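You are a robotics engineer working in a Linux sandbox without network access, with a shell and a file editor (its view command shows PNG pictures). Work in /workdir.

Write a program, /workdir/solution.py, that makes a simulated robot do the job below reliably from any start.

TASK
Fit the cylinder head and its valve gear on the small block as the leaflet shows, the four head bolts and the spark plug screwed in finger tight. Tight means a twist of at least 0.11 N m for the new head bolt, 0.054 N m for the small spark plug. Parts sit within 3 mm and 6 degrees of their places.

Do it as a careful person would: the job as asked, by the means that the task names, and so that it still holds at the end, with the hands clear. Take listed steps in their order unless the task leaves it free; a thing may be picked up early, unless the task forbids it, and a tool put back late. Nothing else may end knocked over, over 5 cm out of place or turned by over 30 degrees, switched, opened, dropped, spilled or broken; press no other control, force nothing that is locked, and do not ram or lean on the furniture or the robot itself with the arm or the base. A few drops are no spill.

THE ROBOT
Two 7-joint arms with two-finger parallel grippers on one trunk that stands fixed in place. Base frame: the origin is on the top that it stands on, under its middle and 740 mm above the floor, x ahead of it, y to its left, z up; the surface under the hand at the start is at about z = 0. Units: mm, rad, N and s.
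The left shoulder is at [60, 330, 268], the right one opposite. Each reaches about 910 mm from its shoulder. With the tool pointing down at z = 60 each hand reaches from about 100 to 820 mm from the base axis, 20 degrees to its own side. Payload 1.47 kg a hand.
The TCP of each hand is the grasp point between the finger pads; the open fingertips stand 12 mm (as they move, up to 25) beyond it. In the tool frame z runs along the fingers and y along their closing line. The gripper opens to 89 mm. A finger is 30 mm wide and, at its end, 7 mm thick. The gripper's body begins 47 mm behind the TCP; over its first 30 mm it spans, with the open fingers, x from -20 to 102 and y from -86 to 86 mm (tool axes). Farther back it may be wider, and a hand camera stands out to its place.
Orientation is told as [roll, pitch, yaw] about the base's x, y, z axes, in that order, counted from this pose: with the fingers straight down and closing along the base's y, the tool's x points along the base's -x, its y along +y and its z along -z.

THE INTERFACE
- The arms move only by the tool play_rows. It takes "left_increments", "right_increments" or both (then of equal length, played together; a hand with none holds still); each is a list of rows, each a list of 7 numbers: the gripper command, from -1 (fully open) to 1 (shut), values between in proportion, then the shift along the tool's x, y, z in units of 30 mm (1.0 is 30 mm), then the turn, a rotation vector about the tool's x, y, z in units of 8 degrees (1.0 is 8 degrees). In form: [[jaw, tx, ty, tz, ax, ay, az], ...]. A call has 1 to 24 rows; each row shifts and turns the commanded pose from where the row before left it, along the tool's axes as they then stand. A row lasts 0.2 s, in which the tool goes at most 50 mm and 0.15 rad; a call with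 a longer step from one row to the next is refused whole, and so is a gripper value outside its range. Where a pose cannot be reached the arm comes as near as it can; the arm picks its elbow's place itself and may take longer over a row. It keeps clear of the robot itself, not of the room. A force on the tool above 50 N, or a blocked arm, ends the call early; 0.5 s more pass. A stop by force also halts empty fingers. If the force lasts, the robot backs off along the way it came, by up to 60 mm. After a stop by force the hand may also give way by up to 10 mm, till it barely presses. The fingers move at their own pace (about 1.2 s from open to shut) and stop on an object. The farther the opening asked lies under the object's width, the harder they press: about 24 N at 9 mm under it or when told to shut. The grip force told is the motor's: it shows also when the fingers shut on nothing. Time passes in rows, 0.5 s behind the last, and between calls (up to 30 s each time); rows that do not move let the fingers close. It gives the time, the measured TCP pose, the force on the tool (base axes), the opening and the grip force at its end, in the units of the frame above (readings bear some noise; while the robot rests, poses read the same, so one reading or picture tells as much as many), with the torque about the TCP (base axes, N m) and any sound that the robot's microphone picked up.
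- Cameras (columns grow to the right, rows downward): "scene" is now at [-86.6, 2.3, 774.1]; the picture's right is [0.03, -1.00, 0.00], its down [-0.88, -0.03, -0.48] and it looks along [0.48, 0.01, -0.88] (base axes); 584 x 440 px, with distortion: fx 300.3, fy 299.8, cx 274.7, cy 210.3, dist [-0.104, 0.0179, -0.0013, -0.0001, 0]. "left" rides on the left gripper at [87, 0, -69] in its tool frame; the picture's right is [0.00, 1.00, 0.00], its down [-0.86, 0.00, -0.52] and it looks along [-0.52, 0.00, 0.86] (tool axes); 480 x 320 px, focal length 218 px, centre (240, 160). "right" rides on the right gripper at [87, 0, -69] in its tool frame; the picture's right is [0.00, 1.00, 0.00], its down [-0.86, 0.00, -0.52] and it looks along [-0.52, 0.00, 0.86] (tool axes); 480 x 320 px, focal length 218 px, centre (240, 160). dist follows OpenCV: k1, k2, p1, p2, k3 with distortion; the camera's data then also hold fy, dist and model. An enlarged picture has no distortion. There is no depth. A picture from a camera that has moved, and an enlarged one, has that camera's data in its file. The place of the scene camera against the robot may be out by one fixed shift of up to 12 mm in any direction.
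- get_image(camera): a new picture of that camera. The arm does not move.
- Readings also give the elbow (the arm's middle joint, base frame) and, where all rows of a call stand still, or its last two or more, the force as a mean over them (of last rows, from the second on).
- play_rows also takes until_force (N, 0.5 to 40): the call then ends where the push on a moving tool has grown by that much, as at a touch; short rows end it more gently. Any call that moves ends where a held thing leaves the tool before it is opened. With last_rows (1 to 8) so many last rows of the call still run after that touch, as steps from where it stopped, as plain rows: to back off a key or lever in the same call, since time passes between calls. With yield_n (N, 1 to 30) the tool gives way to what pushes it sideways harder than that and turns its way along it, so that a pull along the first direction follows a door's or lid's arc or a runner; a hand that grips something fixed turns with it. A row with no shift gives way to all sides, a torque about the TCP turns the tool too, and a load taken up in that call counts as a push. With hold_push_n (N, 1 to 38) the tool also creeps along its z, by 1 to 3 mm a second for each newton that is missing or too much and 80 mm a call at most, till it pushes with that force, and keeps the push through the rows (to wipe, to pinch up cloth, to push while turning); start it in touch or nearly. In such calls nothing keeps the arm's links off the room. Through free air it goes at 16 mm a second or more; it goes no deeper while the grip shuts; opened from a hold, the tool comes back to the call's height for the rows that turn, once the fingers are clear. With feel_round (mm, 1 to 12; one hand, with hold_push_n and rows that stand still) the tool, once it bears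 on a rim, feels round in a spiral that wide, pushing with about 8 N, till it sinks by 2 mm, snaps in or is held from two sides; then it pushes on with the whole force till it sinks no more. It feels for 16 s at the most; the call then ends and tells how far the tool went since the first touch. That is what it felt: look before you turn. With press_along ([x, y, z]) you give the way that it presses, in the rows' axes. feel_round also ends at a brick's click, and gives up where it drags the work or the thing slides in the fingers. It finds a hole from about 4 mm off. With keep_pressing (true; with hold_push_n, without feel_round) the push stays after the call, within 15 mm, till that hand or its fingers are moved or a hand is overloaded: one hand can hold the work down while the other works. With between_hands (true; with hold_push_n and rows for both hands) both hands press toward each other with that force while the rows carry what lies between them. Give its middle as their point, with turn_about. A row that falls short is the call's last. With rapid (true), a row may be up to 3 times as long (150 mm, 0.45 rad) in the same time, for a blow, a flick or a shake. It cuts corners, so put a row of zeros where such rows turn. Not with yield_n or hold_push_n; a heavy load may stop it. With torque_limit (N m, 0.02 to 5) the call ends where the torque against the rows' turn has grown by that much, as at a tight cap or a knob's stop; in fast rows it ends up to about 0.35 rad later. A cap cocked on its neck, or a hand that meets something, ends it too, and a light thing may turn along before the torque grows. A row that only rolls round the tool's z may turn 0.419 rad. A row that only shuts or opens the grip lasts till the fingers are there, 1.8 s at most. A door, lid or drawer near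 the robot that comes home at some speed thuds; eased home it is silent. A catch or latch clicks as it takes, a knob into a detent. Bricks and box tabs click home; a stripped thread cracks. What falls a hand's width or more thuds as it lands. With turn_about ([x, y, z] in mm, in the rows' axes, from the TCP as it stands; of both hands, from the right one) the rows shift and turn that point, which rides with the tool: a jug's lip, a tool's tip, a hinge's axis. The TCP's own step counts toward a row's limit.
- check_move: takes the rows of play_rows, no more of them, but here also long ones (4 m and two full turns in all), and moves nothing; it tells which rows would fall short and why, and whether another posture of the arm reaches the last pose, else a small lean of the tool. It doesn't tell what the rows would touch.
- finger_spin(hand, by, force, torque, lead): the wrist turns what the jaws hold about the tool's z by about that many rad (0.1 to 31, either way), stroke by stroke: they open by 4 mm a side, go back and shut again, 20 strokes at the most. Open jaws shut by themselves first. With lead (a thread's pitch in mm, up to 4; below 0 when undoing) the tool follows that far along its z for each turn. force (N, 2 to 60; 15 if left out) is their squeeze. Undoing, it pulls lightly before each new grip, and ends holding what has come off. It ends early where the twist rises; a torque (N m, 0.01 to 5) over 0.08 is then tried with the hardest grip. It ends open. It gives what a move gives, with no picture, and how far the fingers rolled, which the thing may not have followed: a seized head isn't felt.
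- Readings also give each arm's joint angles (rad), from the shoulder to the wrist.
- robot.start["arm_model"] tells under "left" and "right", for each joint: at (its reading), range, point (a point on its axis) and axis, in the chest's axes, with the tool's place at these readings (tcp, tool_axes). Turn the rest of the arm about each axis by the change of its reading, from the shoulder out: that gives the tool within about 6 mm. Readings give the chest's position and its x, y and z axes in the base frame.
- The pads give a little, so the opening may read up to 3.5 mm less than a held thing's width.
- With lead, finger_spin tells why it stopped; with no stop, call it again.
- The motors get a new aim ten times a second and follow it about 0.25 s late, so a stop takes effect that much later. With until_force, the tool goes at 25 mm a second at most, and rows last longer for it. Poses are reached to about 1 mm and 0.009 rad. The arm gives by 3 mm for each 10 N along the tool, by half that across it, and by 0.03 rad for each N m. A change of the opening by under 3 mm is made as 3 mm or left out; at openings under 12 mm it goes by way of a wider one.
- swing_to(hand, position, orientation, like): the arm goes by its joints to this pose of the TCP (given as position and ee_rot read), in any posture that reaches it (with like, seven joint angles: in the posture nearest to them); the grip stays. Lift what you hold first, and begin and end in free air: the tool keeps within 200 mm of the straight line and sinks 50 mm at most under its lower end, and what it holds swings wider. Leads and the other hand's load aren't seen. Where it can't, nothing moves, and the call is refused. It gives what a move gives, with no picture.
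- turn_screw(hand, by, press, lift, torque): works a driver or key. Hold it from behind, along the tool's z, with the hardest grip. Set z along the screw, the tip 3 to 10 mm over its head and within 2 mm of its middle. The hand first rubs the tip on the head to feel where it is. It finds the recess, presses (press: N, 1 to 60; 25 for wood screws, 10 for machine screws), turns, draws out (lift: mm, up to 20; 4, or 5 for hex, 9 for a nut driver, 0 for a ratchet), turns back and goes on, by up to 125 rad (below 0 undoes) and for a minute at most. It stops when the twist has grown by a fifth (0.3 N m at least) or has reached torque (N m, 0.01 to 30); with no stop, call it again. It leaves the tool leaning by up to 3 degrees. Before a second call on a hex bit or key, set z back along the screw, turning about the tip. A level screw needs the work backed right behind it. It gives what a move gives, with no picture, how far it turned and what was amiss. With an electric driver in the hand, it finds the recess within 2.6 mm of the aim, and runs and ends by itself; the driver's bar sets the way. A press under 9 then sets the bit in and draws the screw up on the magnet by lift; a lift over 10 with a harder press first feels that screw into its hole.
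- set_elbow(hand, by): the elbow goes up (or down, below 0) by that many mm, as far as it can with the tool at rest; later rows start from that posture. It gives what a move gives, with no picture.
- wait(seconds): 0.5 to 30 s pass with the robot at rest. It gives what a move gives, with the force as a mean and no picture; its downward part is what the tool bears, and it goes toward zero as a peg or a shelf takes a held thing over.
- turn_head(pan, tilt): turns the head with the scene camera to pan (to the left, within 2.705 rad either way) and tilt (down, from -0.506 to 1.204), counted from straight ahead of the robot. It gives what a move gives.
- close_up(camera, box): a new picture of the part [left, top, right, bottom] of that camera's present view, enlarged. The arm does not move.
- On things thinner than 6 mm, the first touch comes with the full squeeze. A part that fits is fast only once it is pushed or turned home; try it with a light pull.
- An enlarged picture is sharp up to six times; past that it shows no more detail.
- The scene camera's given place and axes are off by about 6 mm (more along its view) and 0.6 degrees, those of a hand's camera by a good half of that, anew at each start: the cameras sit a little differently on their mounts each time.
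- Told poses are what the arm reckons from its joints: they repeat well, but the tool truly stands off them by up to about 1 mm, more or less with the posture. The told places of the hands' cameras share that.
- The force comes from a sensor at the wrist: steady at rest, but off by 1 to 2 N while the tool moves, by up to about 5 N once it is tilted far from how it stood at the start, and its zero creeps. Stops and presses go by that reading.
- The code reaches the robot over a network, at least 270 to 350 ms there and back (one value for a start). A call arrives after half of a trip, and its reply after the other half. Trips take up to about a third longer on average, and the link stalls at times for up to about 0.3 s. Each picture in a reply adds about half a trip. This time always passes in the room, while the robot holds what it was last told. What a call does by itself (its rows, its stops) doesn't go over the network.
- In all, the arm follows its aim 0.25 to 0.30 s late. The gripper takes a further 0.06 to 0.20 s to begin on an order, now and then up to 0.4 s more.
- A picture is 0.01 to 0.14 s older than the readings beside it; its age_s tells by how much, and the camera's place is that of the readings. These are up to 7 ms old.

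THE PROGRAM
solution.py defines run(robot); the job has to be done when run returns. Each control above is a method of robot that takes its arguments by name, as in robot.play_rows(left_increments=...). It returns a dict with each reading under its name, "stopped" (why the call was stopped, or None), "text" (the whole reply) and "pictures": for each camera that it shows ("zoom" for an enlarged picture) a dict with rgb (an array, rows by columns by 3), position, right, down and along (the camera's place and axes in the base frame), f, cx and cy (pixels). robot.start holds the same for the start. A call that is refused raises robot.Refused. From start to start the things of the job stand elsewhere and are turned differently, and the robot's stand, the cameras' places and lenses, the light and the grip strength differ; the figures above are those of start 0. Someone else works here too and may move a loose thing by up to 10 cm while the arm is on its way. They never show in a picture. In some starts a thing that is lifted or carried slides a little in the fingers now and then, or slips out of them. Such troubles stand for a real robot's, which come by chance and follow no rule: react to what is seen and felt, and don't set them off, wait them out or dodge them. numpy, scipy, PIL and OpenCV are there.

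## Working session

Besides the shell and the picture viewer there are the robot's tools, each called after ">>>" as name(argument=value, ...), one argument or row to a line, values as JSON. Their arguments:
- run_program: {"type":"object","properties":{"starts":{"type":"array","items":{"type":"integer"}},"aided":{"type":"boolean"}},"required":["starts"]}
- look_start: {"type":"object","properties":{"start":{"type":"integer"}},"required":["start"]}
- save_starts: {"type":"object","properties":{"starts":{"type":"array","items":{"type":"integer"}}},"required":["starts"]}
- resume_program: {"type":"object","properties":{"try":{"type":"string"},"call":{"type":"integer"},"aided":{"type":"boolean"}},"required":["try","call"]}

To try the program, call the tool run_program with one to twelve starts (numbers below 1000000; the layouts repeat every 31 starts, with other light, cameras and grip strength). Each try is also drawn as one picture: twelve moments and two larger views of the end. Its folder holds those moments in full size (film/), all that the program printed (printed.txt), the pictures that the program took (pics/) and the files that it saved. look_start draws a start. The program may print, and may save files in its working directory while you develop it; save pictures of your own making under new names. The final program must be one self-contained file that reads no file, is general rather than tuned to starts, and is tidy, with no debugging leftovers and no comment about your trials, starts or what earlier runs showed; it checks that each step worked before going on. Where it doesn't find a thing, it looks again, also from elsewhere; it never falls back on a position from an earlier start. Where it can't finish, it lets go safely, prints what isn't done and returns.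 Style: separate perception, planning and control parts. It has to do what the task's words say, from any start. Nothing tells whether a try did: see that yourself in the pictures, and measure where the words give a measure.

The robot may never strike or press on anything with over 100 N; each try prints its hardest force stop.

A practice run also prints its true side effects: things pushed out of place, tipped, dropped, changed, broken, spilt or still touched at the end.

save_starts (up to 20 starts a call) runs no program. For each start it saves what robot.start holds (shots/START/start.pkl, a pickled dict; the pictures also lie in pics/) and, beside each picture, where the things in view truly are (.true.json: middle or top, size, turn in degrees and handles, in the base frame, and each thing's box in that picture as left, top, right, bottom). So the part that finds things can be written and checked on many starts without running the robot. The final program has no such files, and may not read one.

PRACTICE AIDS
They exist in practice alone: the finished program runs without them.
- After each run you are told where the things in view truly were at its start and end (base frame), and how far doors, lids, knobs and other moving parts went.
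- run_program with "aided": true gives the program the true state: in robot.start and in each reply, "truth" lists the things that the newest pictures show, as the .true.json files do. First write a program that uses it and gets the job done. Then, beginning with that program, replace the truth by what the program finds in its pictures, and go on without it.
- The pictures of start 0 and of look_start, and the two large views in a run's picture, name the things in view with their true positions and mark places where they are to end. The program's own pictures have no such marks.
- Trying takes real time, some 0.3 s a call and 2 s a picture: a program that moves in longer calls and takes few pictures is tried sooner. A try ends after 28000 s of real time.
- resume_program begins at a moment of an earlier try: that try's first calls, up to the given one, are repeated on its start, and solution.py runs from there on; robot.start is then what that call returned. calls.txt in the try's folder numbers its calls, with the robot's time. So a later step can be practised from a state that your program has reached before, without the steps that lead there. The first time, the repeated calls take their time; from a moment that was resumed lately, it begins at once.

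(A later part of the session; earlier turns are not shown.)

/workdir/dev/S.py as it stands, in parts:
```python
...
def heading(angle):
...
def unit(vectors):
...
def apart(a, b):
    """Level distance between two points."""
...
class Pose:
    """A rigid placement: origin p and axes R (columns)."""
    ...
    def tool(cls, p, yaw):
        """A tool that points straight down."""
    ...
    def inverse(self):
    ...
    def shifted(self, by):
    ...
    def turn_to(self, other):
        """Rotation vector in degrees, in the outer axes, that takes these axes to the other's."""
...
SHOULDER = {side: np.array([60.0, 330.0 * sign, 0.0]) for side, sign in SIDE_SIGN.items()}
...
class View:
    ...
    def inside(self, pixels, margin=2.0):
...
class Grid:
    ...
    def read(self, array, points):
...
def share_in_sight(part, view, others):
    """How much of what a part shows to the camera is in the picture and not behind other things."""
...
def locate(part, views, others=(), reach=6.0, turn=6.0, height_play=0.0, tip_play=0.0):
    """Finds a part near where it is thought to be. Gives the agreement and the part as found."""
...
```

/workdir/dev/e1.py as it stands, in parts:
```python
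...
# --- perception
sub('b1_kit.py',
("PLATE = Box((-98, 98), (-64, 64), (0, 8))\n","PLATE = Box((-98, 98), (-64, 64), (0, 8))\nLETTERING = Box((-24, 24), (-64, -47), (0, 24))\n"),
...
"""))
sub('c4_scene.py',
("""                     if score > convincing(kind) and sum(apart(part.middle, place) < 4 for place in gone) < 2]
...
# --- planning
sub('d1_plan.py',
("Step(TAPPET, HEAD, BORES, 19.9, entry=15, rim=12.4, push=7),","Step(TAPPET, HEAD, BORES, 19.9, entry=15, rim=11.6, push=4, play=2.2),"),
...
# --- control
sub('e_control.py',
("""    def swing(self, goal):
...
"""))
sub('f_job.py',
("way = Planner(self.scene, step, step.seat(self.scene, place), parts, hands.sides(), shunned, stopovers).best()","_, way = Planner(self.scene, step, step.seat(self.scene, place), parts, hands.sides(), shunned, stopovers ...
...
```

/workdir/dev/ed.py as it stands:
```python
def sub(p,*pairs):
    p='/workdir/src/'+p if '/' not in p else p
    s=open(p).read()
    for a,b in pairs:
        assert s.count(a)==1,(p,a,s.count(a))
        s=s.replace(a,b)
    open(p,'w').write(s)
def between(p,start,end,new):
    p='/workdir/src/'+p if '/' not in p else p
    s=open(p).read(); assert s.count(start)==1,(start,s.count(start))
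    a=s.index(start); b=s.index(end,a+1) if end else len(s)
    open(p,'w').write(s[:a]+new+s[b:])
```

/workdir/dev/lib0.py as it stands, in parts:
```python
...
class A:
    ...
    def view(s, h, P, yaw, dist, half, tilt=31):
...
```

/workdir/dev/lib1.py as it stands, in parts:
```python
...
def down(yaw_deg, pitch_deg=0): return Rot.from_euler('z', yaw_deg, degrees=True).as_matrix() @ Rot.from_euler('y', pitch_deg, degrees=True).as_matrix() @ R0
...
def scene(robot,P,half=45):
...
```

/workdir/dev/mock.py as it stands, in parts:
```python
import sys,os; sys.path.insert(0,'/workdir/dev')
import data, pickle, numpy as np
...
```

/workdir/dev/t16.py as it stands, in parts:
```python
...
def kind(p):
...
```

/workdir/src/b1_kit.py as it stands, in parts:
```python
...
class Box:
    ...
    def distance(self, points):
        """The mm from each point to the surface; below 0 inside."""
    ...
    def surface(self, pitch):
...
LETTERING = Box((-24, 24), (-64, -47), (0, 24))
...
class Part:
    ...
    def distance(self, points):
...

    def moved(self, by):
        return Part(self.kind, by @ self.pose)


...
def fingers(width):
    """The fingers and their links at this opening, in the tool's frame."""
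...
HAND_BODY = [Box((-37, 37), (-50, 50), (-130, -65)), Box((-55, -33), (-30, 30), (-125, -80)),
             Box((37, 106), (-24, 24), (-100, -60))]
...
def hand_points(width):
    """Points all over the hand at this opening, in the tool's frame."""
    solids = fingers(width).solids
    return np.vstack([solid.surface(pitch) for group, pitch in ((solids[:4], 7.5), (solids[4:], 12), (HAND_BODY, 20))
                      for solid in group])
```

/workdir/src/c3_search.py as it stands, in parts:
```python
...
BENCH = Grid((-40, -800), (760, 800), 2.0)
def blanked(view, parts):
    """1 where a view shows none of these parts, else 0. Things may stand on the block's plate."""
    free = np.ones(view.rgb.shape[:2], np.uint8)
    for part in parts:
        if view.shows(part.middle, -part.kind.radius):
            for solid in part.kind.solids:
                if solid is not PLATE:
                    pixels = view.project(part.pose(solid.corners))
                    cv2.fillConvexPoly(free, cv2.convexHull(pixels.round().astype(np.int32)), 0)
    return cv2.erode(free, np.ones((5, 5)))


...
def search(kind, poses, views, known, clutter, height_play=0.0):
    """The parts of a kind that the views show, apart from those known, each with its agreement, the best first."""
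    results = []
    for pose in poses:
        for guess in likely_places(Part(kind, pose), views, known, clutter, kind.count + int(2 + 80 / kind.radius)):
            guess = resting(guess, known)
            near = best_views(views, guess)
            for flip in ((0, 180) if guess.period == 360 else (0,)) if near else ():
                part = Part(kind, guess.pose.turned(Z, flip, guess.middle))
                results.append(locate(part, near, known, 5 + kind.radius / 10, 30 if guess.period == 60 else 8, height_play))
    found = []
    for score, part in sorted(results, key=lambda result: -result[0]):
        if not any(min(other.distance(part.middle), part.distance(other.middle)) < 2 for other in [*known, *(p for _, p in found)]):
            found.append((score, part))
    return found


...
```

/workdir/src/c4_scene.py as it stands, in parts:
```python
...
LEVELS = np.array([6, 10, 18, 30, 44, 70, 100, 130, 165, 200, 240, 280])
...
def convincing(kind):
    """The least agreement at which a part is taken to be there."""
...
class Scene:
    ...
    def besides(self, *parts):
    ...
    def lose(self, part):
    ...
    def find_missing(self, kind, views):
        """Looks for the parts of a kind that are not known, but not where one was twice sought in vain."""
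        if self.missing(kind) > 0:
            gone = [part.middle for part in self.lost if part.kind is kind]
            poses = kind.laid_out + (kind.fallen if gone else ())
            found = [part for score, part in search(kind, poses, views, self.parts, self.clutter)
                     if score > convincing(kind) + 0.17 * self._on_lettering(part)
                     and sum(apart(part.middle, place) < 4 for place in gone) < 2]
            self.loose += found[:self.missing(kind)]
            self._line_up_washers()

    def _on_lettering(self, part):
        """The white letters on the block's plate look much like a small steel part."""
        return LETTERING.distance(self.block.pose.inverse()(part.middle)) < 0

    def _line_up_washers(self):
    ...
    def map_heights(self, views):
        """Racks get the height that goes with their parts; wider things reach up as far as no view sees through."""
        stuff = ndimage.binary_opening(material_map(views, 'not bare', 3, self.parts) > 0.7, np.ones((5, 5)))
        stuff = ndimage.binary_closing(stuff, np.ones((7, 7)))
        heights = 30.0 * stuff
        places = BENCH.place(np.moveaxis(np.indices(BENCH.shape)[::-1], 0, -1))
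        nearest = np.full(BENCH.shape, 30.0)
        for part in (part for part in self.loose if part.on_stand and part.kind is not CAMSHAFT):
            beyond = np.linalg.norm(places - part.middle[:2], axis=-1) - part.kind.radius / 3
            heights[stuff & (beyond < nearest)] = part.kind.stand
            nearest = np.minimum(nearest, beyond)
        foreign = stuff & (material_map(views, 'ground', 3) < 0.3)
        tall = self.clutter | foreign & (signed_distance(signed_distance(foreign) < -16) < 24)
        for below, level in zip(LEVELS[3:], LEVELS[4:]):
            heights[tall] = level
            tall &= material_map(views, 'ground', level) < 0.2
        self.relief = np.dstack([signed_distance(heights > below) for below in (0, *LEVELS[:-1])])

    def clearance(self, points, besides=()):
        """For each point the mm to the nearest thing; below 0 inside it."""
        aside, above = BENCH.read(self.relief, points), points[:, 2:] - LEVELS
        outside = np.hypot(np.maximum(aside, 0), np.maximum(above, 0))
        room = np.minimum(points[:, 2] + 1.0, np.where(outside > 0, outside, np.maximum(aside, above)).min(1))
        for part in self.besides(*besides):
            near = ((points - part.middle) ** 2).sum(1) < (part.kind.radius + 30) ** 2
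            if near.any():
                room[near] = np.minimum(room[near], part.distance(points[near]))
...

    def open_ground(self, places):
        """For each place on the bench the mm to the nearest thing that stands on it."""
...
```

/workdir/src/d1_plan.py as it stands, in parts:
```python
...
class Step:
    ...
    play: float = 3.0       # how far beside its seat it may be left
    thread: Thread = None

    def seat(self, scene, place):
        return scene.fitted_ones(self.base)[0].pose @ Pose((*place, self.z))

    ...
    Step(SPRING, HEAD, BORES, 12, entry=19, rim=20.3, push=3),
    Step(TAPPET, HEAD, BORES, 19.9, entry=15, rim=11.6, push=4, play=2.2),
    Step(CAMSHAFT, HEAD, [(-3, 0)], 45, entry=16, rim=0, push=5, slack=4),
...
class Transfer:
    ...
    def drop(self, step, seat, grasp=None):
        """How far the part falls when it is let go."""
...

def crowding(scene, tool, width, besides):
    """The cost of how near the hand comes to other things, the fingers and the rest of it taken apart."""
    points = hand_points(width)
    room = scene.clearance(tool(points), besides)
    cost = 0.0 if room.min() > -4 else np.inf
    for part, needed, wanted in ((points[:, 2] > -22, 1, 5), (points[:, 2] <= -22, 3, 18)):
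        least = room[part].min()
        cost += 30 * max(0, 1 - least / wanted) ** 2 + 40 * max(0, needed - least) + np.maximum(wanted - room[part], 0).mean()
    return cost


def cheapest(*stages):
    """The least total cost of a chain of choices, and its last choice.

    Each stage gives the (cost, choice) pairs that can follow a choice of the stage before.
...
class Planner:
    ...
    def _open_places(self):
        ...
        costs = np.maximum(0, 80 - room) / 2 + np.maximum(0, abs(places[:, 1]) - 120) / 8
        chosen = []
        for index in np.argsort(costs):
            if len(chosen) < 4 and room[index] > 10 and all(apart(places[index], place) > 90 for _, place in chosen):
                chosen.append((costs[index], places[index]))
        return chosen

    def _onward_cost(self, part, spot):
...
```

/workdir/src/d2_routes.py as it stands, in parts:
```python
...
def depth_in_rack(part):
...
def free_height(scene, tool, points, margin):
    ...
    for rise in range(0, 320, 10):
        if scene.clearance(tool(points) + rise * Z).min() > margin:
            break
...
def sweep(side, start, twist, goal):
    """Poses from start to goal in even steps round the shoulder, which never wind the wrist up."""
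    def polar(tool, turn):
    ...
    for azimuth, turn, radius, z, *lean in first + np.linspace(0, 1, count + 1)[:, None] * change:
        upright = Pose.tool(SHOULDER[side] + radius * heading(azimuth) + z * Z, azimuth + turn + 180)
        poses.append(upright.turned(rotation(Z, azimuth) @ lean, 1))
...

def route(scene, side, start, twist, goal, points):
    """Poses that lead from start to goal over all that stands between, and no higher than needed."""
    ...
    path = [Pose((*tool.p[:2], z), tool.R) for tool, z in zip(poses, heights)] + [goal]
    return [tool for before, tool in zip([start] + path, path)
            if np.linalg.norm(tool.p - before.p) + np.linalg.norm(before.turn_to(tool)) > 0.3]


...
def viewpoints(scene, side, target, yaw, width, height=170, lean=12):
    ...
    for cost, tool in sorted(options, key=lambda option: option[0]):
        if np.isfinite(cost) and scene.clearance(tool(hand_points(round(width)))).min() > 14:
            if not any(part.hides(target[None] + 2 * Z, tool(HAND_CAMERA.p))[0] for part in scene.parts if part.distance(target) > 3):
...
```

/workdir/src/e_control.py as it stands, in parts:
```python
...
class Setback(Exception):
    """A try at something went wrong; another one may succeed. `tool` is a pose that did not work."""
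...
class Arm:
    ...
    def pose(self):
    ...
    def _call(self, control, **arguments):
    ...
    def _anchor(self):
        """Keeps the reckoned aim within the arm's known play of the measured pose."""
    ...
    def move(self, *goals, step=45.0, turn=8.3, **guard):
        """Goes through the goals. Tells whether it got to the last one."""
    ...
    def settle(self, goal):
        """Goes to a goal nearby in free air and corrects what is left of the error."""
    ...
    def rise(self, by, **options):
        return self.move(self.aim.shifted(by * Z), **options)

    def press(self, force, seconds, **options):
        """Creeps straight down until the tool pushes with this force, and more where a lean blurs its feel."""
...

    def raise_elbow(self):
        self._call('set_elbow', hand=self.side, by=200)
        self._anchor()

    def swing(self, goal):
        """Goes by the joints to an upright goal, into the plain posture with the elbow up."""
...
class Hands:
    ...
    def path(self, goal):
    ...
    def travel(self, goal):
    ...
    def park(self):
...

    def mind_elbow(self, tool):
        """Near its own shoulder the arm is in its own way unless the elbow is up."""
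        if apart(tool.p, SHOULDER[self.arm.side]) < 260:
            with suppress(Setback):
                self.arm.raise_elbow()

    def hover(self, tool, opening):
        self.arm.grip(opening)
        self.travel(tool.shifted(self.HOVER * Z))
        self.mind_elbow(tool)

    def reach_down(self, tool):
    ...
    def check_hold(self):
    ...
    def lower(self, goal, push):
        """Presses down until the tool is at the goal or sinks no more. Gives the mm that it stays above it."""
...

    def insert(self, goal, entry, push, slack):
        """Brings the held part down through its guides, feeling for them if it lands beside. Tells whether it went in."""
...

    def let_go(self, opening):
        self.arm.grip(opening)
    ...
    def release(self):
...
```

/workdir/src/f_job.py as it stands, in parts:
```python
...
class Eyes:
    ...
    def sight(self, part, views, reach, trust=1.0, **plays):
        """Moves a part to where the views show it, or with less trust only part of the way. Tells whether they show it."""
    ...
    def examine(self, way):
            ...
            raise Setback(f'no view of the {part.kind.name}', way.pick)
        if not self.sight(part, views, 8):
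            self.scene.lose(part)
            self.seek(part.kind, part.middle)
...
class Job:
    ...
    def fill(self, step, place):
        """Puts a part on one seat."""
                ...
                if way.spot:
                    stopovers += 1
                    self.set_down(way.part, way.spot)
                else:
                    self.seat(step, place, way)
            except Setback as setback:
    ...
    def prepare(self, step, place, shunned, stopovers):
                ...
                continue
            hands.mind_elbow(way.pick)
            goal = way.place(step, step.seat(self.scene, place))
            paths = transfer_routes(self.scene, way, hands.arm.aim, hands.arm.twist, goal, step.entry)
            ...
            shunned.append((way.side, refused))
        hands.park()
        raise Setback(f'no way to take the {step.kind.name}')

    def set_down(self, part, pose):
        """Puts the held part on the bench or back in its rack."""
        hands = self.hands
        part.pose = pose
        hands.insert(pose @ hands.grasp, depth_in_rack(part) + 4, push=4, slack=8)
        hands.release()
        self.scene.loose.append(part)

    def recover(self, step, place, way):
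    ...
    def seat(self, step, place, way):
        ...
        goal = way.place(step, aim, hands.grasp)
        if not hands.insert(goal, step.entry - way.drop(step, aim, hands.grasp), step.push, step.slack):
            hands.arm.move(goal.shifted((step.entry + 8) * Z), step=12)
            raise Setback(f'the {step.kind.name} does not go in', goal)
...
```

View /workdir/pics/m.png

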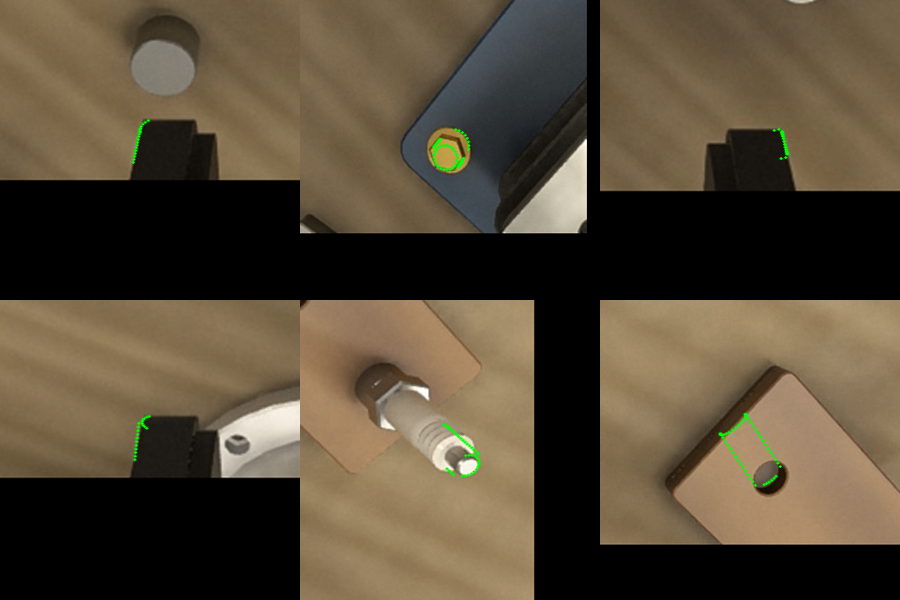

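```bash
cd /workdir/dev; cat > /tmp/e.py <<'E'
import sys; sys.path.insert(0,'/workdir/dev')
from ed import *
# --- search
sub('c3_search.py',
('''    """1 where a view shows none of these parts, else 0. Things may stand on the block's plate."""
    free = np.ones(view.rgb.shape[:2], np.uint8)
    for part in parts:
''','''    """1 where a view shows neither the hand nor these parts, else 0. Things may stand on the block's plate."""
    free = np.ones(view.rgb.shape[:2], np.uint8)
    for part in (view.hand, *parts):
'''),
('''                results.append(locate(part, near, known, 5 + kind.radius / 10, 30 if guess.period == 60 else 8, height_play))
''','''                turn = 30 if guess.period == 60 else 8
                score, part = locate(part, near, known, 5 + kind.radius / 10, turn, height_play)
                results.append((score * min(1, 1.5 * sum(share_in_sight(part, view, known) for view in near)), part))
'''),
('''        if not any(min(other.distance(part.middle), part.distance(other.middle)) < 2 for other in [*known, *(p for _, p in found)]):
''','''        if not any(part.overlaps(other) for other in [*known, *(better for _, better in found)]):
'''))
sub('b1_kit.py',
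('''    def moved(self, by):
''','''    def overlaps(self, other):
        core = (self.corners + self.middle) / 2
        return min(self.distance(other.middle), other.distance(self.middle), other.distance(core).min() + 2) < 2

    def moved(self, by):
'''),
('''    return np.vstack([solid.surface(pitch) for group, pitch in ((solids[:4], 7.5), (solids[4:], 12), (HAND_BODY, 20))
                      for solid in group])''','''    groups = (solids[:4], 5), (solids[4:], 12), (HAND_BODY, 20)
    return np.vstack([solid.surface(pitch) for group, pitch in groups for solid in group])'''))
# --- scene
sub('c4_scene.py',
('''                     if score > convincing(kind) + 0.17 * self._on_lettering(part)
''','''                     if score > convincing(kind) and not self._is_lettering(part)
'''),
('''    def _on_lettering(self, part):
        """The white letters on the block's plate look much like a small steel part."""
        return LETTERING.distance(self.block.pose.inverse()(part.middle)) < 0
''','''    def _is_lettering(self, part):
        """The white letters on the block's plate look much like a small steel part."""
        return part.kind.material == 'steel' and LETTERING.distance(self.block.pose.inverse()(part.middle)) < 0
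'''),
('''            heights[stuff & (beyond < nearest)] = part.kind.stand
''','''            heights[stuff & (beyond < nearest)] = part.kind.stand
            BENCH.fill(heights, part.corners, part.kind.stand)
'''))
between('c4_scene.py','    def clearance(self, points, besides=()):','    def open_ground','''    def clearances(self, points, besides=()):
        """For the bench with what stands on it, and for each part nearby, the mm from each point; below 0 inside."""
        aside, above = BENCH.read(self.relief, points), points[:, 2:] - LEVELS
        outside = np.hypot(np.maximum(aside, 0), np.maximum(above, 0))
        yield np.minimum(points[:, 2] + 1.0, np.where(outside > 0, outside, np.maximum(aside, above)).min(1))
        for part in self.besides(*besides):
            near = ((points - part.middle) ** 2).sum(1) < (part.kind.radius + 30) ** 2
            if near.any():
                room = np.full(len(points), 30.0)
                room[near] = part.distance(points[near])
                yield room

    def clearance(self, points):
        """The mm from the nearest of the points to the nearest thing."""
        return min(room.min() for room in self.clearances(points))

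''')
# --- plan
between('d1_plan.py','def crowding(','def cheapest','''def crowding(scene, tool, width, besides):
    """The cost of how near the hand comes to each other thing, the fingers and the rest of it taken apart."""
    points, cost = hand_points(width), 0.0
    tips = points[:, 2] > -22
    for room in scene.clearances(tool(points), besides):
        if room.min() < -4:
            return np.inf
        for gaps, needed, wanted in ((room[tips], 1, 6), (room[~tips], 3, 18)):
            cost += 30 * max(0, 1 - gaps.min() / wanted) ** 2 + 40 * max(0, needed - gaps.min())
            cost += np.maximum(wanted - gaps, 0).mean()
    return cost


''')
sub('d1_plan.py',
('''        chosen = []
        for index in np.argsort(costs):
            if len(chosen) < 4 and room[index] > 10 and all(apart(places[index], place) > 90 for _, place in chosen):
                chosen.append((costs[index], places[index]))
        return chosen
''','''        chosen, avoided = [], [tool.p for _, tool in self.shunned]
        for index in np.argsort(costs):
            if len(chosen) < 4 and room[index] > 10 and all(apart(places[index], place) > 90 for place in avoided):
                chosen.append((costs[index], places[index]))
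                avoided.append(places[index])
        return chosen
'''),
('''    thread: Thread = None

''','''    thread: Thread = None
    snug: bool = False      # whether it has less room than the camera can tell, so that its way is felt for

'''),
('''push=4, play=2.2),''','''push=4, play=2.2, snug=True),'''))
# --- routes
sub('d2_routes.py',
('''        if scene.clearance(tool(points) + rise * Z).min() > margin:''','''        if scene.clearance(tool(points) + rise * Z) > margin:'''),
('''scene.clearance(tool(hand_points(round(width)))).min() > 14:''','''scene.clearance(tool(hand_points(round(width)))) > 14:'''),
('''    """Poses from start to goal in even steps round the shoulder, which never wind the wrist up."""''',
 '''    """Poses from start to goal in even steps round the shoulder and clear of it, which never wind the wrist up."""'''),
('''        upright = Pose.tool(SHOULDER[side] + radius * heading(azimuth) + z * Z, azimuth + turn + 180)''',
 '''        upright = Pose.tool(SHOULDER[side] + max(radius, 165) * heading(azimuth) + z * Z, azimuth + turn + 180)'''),
('''    return [tool for before, tool in zip([start] + path, path)
            if np.linalg.norm(tool.p - before.p) + np.linalg.norm(before.turn_to(tool)) > 0.3]
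''','''    return with_pauses(start, [tool for before, tool in zip([start] + path, path)
                               if np.linalg.norm(tool.p - before.p) + np.linalg.norm(before.turn_to(tool)) > 0.3])
'''),
('''def route(scene''','''def with_pauses(start, path):
    """The path with a pause at each sharp corner, which the arm would else cut."""
    legs = unit(np.diff([tool.p for tool in [start] + path], axis=0))
    sharp = (legs[:-1] * legs[1:]).sum(1) < 0.6
    return [tool for tool, pause in zip(path, [*sharp, False]) for _ in range(3 if pause else 1)]


def route(scene'''))
# --- control
sub('e_control.py',
('''        return self.move(self.aim.shifted(by * Z), **options)
''','''        """Goes straight up or, where the robot is in its own way, back along the fingers."""
        return self.move(self.aim.shifted(by * Z), **options) or self.move(self.aim @ Pose(-by * Z), **options)
'''),
('''    def raise_elbow(self):
        self._call('set_elbow', hand=self.side, by=200)
        self._anchor()

''',''),
('''    def mind_elbow(self, tool):
        """Near its own shoulder the arm is in its own way unless the elbow is up."""
        if apart(tool.p, SHOULDER[self.arm.side]) < 260:
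            with suppress(Setback):
                self.arm.raise_elbow()

''',''),
('''        self.mind_elbow(tool)
''',''))
between('e_control.py','    def insert(','    def let_go','''    def approach(self, goal, entry):
        """Brings the held part to just above where its guides begin, the last bit straight down."""
        above = goal.shifted((entry + 4) * Z)
        self.travel(above.shifted(14 * Z))
        self.arm.move(above, step=4, until_force=8)
        self.arm.settle(above)

    def insert(self, goal, entry, push, slack):
        """Presses the held part down through its guides, feeling round if it lands beside. Tells whether it went in."""
        self.approach(goal, entry)
        left = self.lower(goal, push)
        if left > slack and entry > slack:
            self.arm.press(push + 4, 2, feel_round=3)
            left = self.lower(goal, push)
        return left <= slack

    def ease_in(self, goal, entry, push, slack):
        """Dabs the held part down in a widening spiral, and presses only where it gets past the first edge."""
        arm, highest = self.arm, entry - 1.4
        self.approach(goal, entry)
        for count in range(36):
            aim = goal.shifted(0.65 * np.sqrt(count) * heading(137.5 * count))
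            arm.settle(aim.shifted((entry + 2) * Z))
            arm.move(aim.shifted((entry - 8) * Z), step=0.7, until_force=2.5)
            self.check_hold()
            left = arm.pose.p[2] - goal.p[2]
            if left < highest - 1.2 and self.lower(aim, push) <= slack:
                return True
            highest = max(highest, left)
            arm.rise(goal.p[2] + entry + 2 - arm.pose.p[2], step=5)
        return False

''')
# --- job
sub('f_job.py',
('''            hands.mind_elbow(way.pick)
''',''),
('''        if not self.sight(part, views, 8):
''','''        if not self.sight(part, views, 8) and not part.on_block:
'''),
('''        hands.park()
        raise Setback(f'no way to take the {step.kind.name}')
''','''        hands.park()
        for part in parts:
            if not part.on_block:
                self.scene.lose(part)
        raise Setback(f'no way to take the {step.kind.name}')
'''),
('''        """Puts the held part on the bench or back in its rack."""
        hands = self.hands
        part.pose = pose
        hands.insert(pose @ hands.grasp, depth_in_rack(part) + 4, push=4, slack=8)
        hands.release()
        self.scene.loose.append(part)
''','''        """Puts the held part on a new spot of the bench, or back where it was."""
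        hands, goal = self.hands, pose @ self.hands.grasp
        if not hands.insert(goal, depth_in_rack(Part(part.kind, pose)) + 4, push=4, slack=8) and pose is not part.pose:
            hands.arm.rise(hands.HOVER, step=12)
            raise Setback(f'something lies under the {part.kind.name}', goal)
        hands.release()
        part.pose = pose
        self.scene.loose.append(part)
'''),
('''        if not hands.insert(goal, step.entry - way.drop(step, aim, hands.grasp), step.push, step.slack):
''','''        insert = hands.ease_in if step.snug else hands.insert
        if not insert(goal, step.entry - way.drop(step, aim, hands.grasp), step.push, step.slack):
'''))
E
python3 /tmp/e.py; grep -n "clearance(" ../src/*.py | cut -c1-140; grep -c AGAIN ../runs/026*/log.txt; grep -h "placed.*washer" ../runs/026*/log.txt | awk '{print $NF}' | sort | uniq -c
```

```text
../src/c4_scene.py:144:    def clearance(self, points):
../src/d2_routes.py:23:        if scene.clearance(tool(points) + rise * Z) > margin:
../src/d2_routes.py:88:        if np.isfinite(cost) and scene.clearance(tool(hand_points(round(width)))) > 14:
../runs/026_start1/log.txt:2
../runs/026_start10/log.txt:3
../runs/026_start14/log.txt:0
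../runs/026_start15/log.txt:1
../runs/026_start16/log.txt:0
../runs/026_start18/log.txt:0
../runs/026_start19/log.txt:0
../runs/026_start20/log.txt:0
../runs/026_start3/log.txt:3
../runs/026_start7/log.txt:0
../runs/026_start8/log.txt:0
../runs/026_start9/log.txt:0
      4 AGAIN
     33 ok
```

```bash
cd /workdir/dev; cat > /tmp/e.py <<'E'
import sys; sys.path.insert(0,'/workdir/dev')
from ed import *
sub('e_control.py',
('''        self.arm.move(above, step=4, until_force=8)
        self.arm.settle(above)
''','''        if self.arm.move(above, step=4, until_force=8):
            self.arm.settle(above)
'''),
('''            arm.settle(aim.shifted((entry + 2) * Z))
''','''            arm.settle(Pose((*aim.p[:2], arm.pose.p[2]), aim.R))
'''),
('''            arm.rise(goal.p[2] + entry + 2 - arm.pose.p[2], step=5)
''','''            arm.rise(goal.p[2] + highest + 3 - arm.pose.p[2], step=5)
'''))
sub('d1_plan.py',('push=4, play=2.2, snug=True','push=4, slack=4.5, play=2.2, snug=True'))
sub('f_job.py',('''                    stopovers += 1
                    self.set_down(way.part, way.spot)
''','''                    self.set_down(way.part, way.spot)
                    stopovers += 1
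'''))
E
python3 /tmp/e.py; for r in 1 3 15; do grep -B7 -A9 "placed.*washer.*AGAIN" ../runs/026_start$r/log.txt | grep -E "way|entry|lowered|placed|STOP" | cut -c1-170; echo; done
```

```text
 654  1012 1260 way washer right lean0 hold1 tw139 open30 g[-2. -4. 24.] crowd4 seat tilt0
 668  1035 1269   entry #222 washer [314.7  18.2 148.7] w16.7 F[-0.4  0.1  0.3] true[-1.7 -1.2  0.3] t0
 672  1043 1294   lowered left=1.0 aside[-1.1  0.9]
 678  1047 1305   placed #224 washer off[-0.1 -2.   0. ] roll0.0 true[-0.5 -1.  -0.5] t0 AGAIN
 684  1053 1313 way washer right lean12 hold1 tw-24 open30 g[ 0.  0. 27.] crowd7 seat tilt12
 711  1085 1338   placed #236 washer off[0.6 1.2 0. ] roll0.0 true[ 0.4 -0.1 -0.5] t0 ok
 717  1093 1342 way bolt right lean0 hold0 tw-9 open26 g[  0.   0. 102.] crowd0 seat tilt0

 534   780 1101 way washer left lean0 hold0 tw-34 open30 g[ 0.  0. 24.] crowd6 seat tilt0
 547   798 1108   entry #189 washer [356.9  67.8 150. ] w18.0 F[-1.2  1.  -1.2] true[-0.9  1.2  1. ] t0
 549   803 1141   lowered left=1.3 aside[ 0.5 -0. ]
 555   808 1158   placed #191 washer off[-1.2  1.9  0. ] roll0.0 true[-1.3  0.5 -0.5] t0 AGAIN
 561   813 1161 way washer left lean0 hold1 tw25 open30 g[ 7.  7. 24.] crowd8 seat tilt0
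 575   832 1181   entry #196 washer [357.6  67.4 149.4] w18.0 F[-1.4  0.6 -0.6] true[-0.6  1.6  0.6] t0
 576   835 1192   lowered left=0.2 aside[ 0.7 -0.5]
 582   841 1204   placed #198 washer off[-0.   0.5  0. ] roll0.0 true[-0.9  0.5 -0.5] t0 ok
 588   847 1206 way washer left lean0 hold0 tw-39 open30 g[ 0.  0. 24.] crowd6 seat tilt0
 602   866 1214   entry #203 washer [316.7  -8.8 149.4] w18.0 F[-0.8  0.7 -0.6] true[ 0.3  1.8 -0.4] t1
 604   871 1237   lowered left=0.8 aside[ 0.1 -0.5]
 610   876 1245   placed #205 washer off[0.9 1.6 0. ] roll0.0 true[-1.9  1.4 -0.5] t0 AGAIN
 616   880 1248 way washer left lean0 hold0 tw52 open30 g[ 0.  0. 24.] crowd2 seat tilt0
 628   896 1265   entry #210 washer [317.7  -8.2 149.7] w18.0 F[-1.2  0.7 -0.8] true[-1.7  1.2  0.3] t0
 629   899 1274   lowered left=0.3 aside[0.7 0.1]
 635   903 1282   placed #212 washer off[1.7 0.1 0. ] roll0.0 true[-1.4  1.1 -0.5] t0 ok

 553   807 1010 way washer right lean0 hold0 tw54 open30 g[ 0.  0. 24.] crowd2 seat tilt0
 565   824 1017   entry #196 washer [356.2 -57.8 149.9] w18.0 F[-0.3 -0.5 -0.5] true[-1.2 -0.2  0.1] t1
 566   827 1025   lowered left=-0.5 aside[ 0.  -0.2]
 572   832 1035   placed #198 washer off[2.  0.7 0. ] roll0.0 true[-0.1 -0.2 -0.5] t0 AGAIN
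 578   836 1037 way washer right lean0 hold0 tw-42 open30 g[ 0.  0. 24.] crowd0 seat tilt0
 589   850 1065   entry #203 washer [355.5 -57.4 149.3] w18.0 F[-0.2 -0.3 -0.7] true[-0.5 -0.6 -0.3] t0
 591   854 1074   lowered left=0.1 aside[0.6 0.8]
 597   859 1084   placed #205 washer off[-0.2  1.   0. ] roll0.0 true[-0.6 -0.4 -0.5] t0 ok
```

```bash
cd /workdir/dev; (timeout 550 python3 t13.py 0 1 2 3 4 5 > /tmp/t13a.txt 2>&1 &); timeout 550 python3 t13.py 6 7 8 9 10 11 > /tmp/t13b.txt 2>&1; sleep 20; cat /tmp/t13a.txt /tmp/t13b.txt | cut -c1-250
```

```text
== 0 20 [335. -20.   0.] 0s
  dowel left cost417 d462 lean0 hold0 open22 pick s0 c405 place s0 c4 t0 None 5.5s
  plug right cost21 d170 lean-12 hold0 open23 pick s0 c0 place s0 c0 t12 None 0.1s
 dowL4 gasL13 heaL36 sprL8 sprR17 tapR11 tapR12 camL17 capL0 capR31 wasR19 wasR10 wasR10 wasR19 bolR2 bolR2 bolR2 bolR2 Tr2 Tr2 Tr2 Tr2 Tr21
== 1 20 [335. -20.   0.] 0s
  spring right cost80 d115 lean-24 hold0 open29 pick s13 c0 place s3 c6 t24 None 0.5s
  camshaft left cost133 d158 lean0 hold2 open31 pick s9 c0 place s0 c0 t0 [360.   180.    16.46] 1.0s
 dowR12 dowR4 gasR12 heaL16 sprL8 tapR11 tapR38 camL10 capL8 capL12 wasL29 wasL21 wasR33 wasR34 bolR2 bolR2 bolR2 bolR3 Tr3 Tr3 Tr3 Tr3 pluR0 Tr0
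== 2 20 [335. 181.  -0.] 0s
  head left cost35 d168 lean-12 hold0 open42 pick s4 c0 place s0 c0 t12 None 0.3s
 dowL4 dowL4 gasL13 sprL8 sprL9 tapL12 tapL14 camL9 capL1 capL34 wasL18 wasL15 wasL25 wasL35 bolL2 bolL2 bolL2 bolL2 Tl2 Tl2 Tl2 Tl2 pluL0 Tl0
== 3 20 [337.  30.   0.] 0s
  spring right cost8 d432 lean0 hold0 open29 pick s0 c0 place s0 c6 t0 None 4.4s
  plug right cost21 d174 lean-12 hold0 open23 pick s0 c0 place s0 c0 t12 None 0.2s
 dowL4 dowR12 gasR12 heaR10 sprR14 tapR11 tapR12 camL17 capL1 capL2 wasL21 wasL12 wasL12 wasL25 bolL2 bolL3 bolL6 bolR10 Tr10 Tr10 Tr10 Tr10 Tr21
== 4 20 [285. -70.  -0.] 0s
  camshaft left cost38 d151 lean-12 hold0 open18 pick s3 c0 place s0 c0 t12 None 0.0s
  cap left cost69 d382 lean12 hold0 open68 pick s1 c30 place s0 c0 t12 None 0.7s
  cap left cost56 d423 lean-12 hold1 open30 pick s2 c1 place s0 c23 t12 None 0.3s
  plug right cost22 d157 lean-12 hold0 open23 pick s1 c0 place s0 c0 t12 None 0.1s
 dowL4 dowR13 gasR12 heaR8 sprR8 sprR9 tapR11 tapR12 wasL18 wasL13 wasR18 wasR19 bolR2 bolR2 bolR2 bolR2 Tr2 Tr2 Tr2 Tr2 Tr22
== 5 20 [236. 230.   0.] 0s
  dowel right cost36 d192 lean-12 hold0 open22 pick s0 c0 place s1 c1 t12 None 2.4s
  dowel left cost61 d121 lean-24 hold0 open22 pick s8 c0 place s0 c4 t24 None 0.2s
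  spring left cost51 d284 lean-12 hold0 open29 pick s0 c9 place s0 c8 t12 None 5.2s
  plug left cost22 d332 lean-12 hold0 open23 pick s0 c0 place s0 c0 t12 None 0.2s
 gasL31 heaL16 sprL23 tapL12 tapL17 camL12 capL3 capL11 wasL19 wasL13 wasL17 wasL43 bolL2 bolL2 bolL2 bolL11 Tl11 Tl11 Tl11 Tl11 Tl22
== 6 20 [285. 130.   0.] 0s
  head left cost50 d141 lean-24 hold0 open42 pick s0 c0 place s0 c0 t24 None 0.5s
  spring left cost8 d591 lean0 hold0 open29 pick s0 c0 place s0 c6 t0 None 4.2s
  cap left cost70 d141 lean-12 hold1 open30 pick s14 c1 place s0 c15 t12 None 0.1s
 dowL4 dowL4 gasL13 sprL10 tapL12 tapL31 camL9 capL1 wasL18 wasL21 wasL21 wasL30 bolL2 bolL2 bolL2 bolL2 Tl2 Tl2 Tl2 Tl2 pluL0 Tl0
== 7 20 [285. 230.   0.] 0s
  spring left cost69 d118 lean-24 hold0 open29 pick s10 c0 place s2 c6 t24 None 1.5s
  spring left cost68 d121 lean-24 hold0 open29 pick s10 c0 place s0 c6 t24 None 0.8s
  tappet left cost236 d141 lean45 hold0 open34 pick s112 c19 place s1 c9 t45 None 2.1s
 dowL5 dowL39 gasL14 heaL9 tapL13 camL9 capL1 capL14 wasL18 wasL10 wasL21 wasL30 bolL2 bolL2 bolL2 bolL2 Tl2 Tl2 Tl2 Tl2 pluL0 Tl0
== 8 20 [335. -20.   0.] 0s
  head left cost38 d175 lean-12 hold0 open42 pick s2 c0 place s5 c0 t12 None 0.4s
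  spring right cost57 d159 lean-12 hold0 open29 pick s12 c0 place s3 c6 t12 None 2.3s
  tappet right cost58 d125 lean-24 hold0 open34 pick s4 c0 place s3 c9 t24 None 0.8s
 dowL4 dowL4 gasL13 sprL21 tapR11 camL18 capL1 capL1 wasL30 wasL21 wasR31 wasR33 bolR2 bolR2 bolR2 bolR3 Tr3 Tr3 Tr3 Tr3 pluR0 Tr0
== 9 20 [285. 130.  -0.] 0s
  head left cost42 d164 lean-12 hold0 open42 pick s6 c0 place s2 c0 t12 None 0.2s
  cap left cost44 d147 lean-12 hold0 open68 pick s20 c0 place s0 c0 t12 None 0.1s
 dowL4 dowR29 gasL22 sprL8 sprL8 tapL12 tapR39 camR11 capL9 wasL18 wasL12 wasL13 wasL25 bolL2 bolL2 bolL2 bolL2 Tl2 Tl2 Tl2 Tl2 pluL3 Tl3
== 10 20 [ 335. -219.    0.] 0s
  spring right cost61 d149 lean-24 hold0 open29 pick s3 c0 place s1 c6 t24 None 1.4s
 dowL5 dowR12 gasR13 heaR9 sprR20 tapR12 tapR12 camL25 capL11 capL11 wasR30 wasR21 wasR23 wasR39 bolR2 bolR2 bolR6 bolR10 Tr10 Tr10 Tr10 Tr10 pluR0 Tr0
== 11 20 [ 335. -120.    0.] 0s
  spring right cost27 d417 lean0 hold0 open29 pick s0 c13 place s2 c6 t0 None 4.0s
  spring right cost68 d119 lean-24 hold0 open29 pick s9 c0 place s2 c6 t24 None 1.2s
  camshaft left cost41 d196 lean-12 hold0 open18 pick s4 c0 place s2 c0 t12 None 0.3s
 dowL4 dowR12 gasR12 heaR10 tapR11 tapR12 capL0 capL27 wasR42 wasR24 wasR25 wasR34 bolR2 bolR2 bolR2 bolR2 Tr2 Tr2 Tr2 Tr2 pluR0 Tr0
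```

```bash
cd /workdir; rm /tmp/scene*.pkl; (cd dev; timeout 570 python3 t13.py 0 1 2 3 4 5 6 7 8 9 10 11 > /tmp/t13a.txt 2>&1 &) ; sleep 3; timeout 560 python3 dev/mock.py 1 2>&1 | tail -5; grep -E "SETBACK|DEFEAT|END|CRASH" /tmp/mock/log.txt | head; grep -E "==|WRONG|NO WAY" /tmp/t13a.txt
```

```text
Traceback (most recent call last):
  File "/workdir/dev/mock.py", line 7, in <module>
    b,l,cl,rel=pickle.load(open(f'/tmp/scene{sys.argv[1]}.pkl','rb'))
                           ~~~~^^^^^^^^^^^^^^^^^^^^^^^^^^^^^^^^^^^^^
FileNotFoundError: [Errno 2] No such file or directory: '/tmp/scene1.pkl'
```

```bash
cd /workdir; sleep 120; ls /tmp/scene*.pkl; timeout 440 python3 dev/mock.py 1 2>&1 | tail -5; grep -E "SETBACK|DEFEAT|END|CRASH" /tmp/mock/log.txt | head; grep -E "==|WRONG|NO WAY" /tmp/t13a.txt
```

```text
/tmp/scene0.pkl
/tmp/scene1.pkl
 743   482   51 END []
== 0 20 [336. -20.   0.] 53s
== 1 20 [335. -20.   0.] 49s
```

```bash
cd /workdir; python3 dev/data.py dev/x_log.py; rm -rf old/src_030; cp -r src old/src_030
```

```text
(no output)
```

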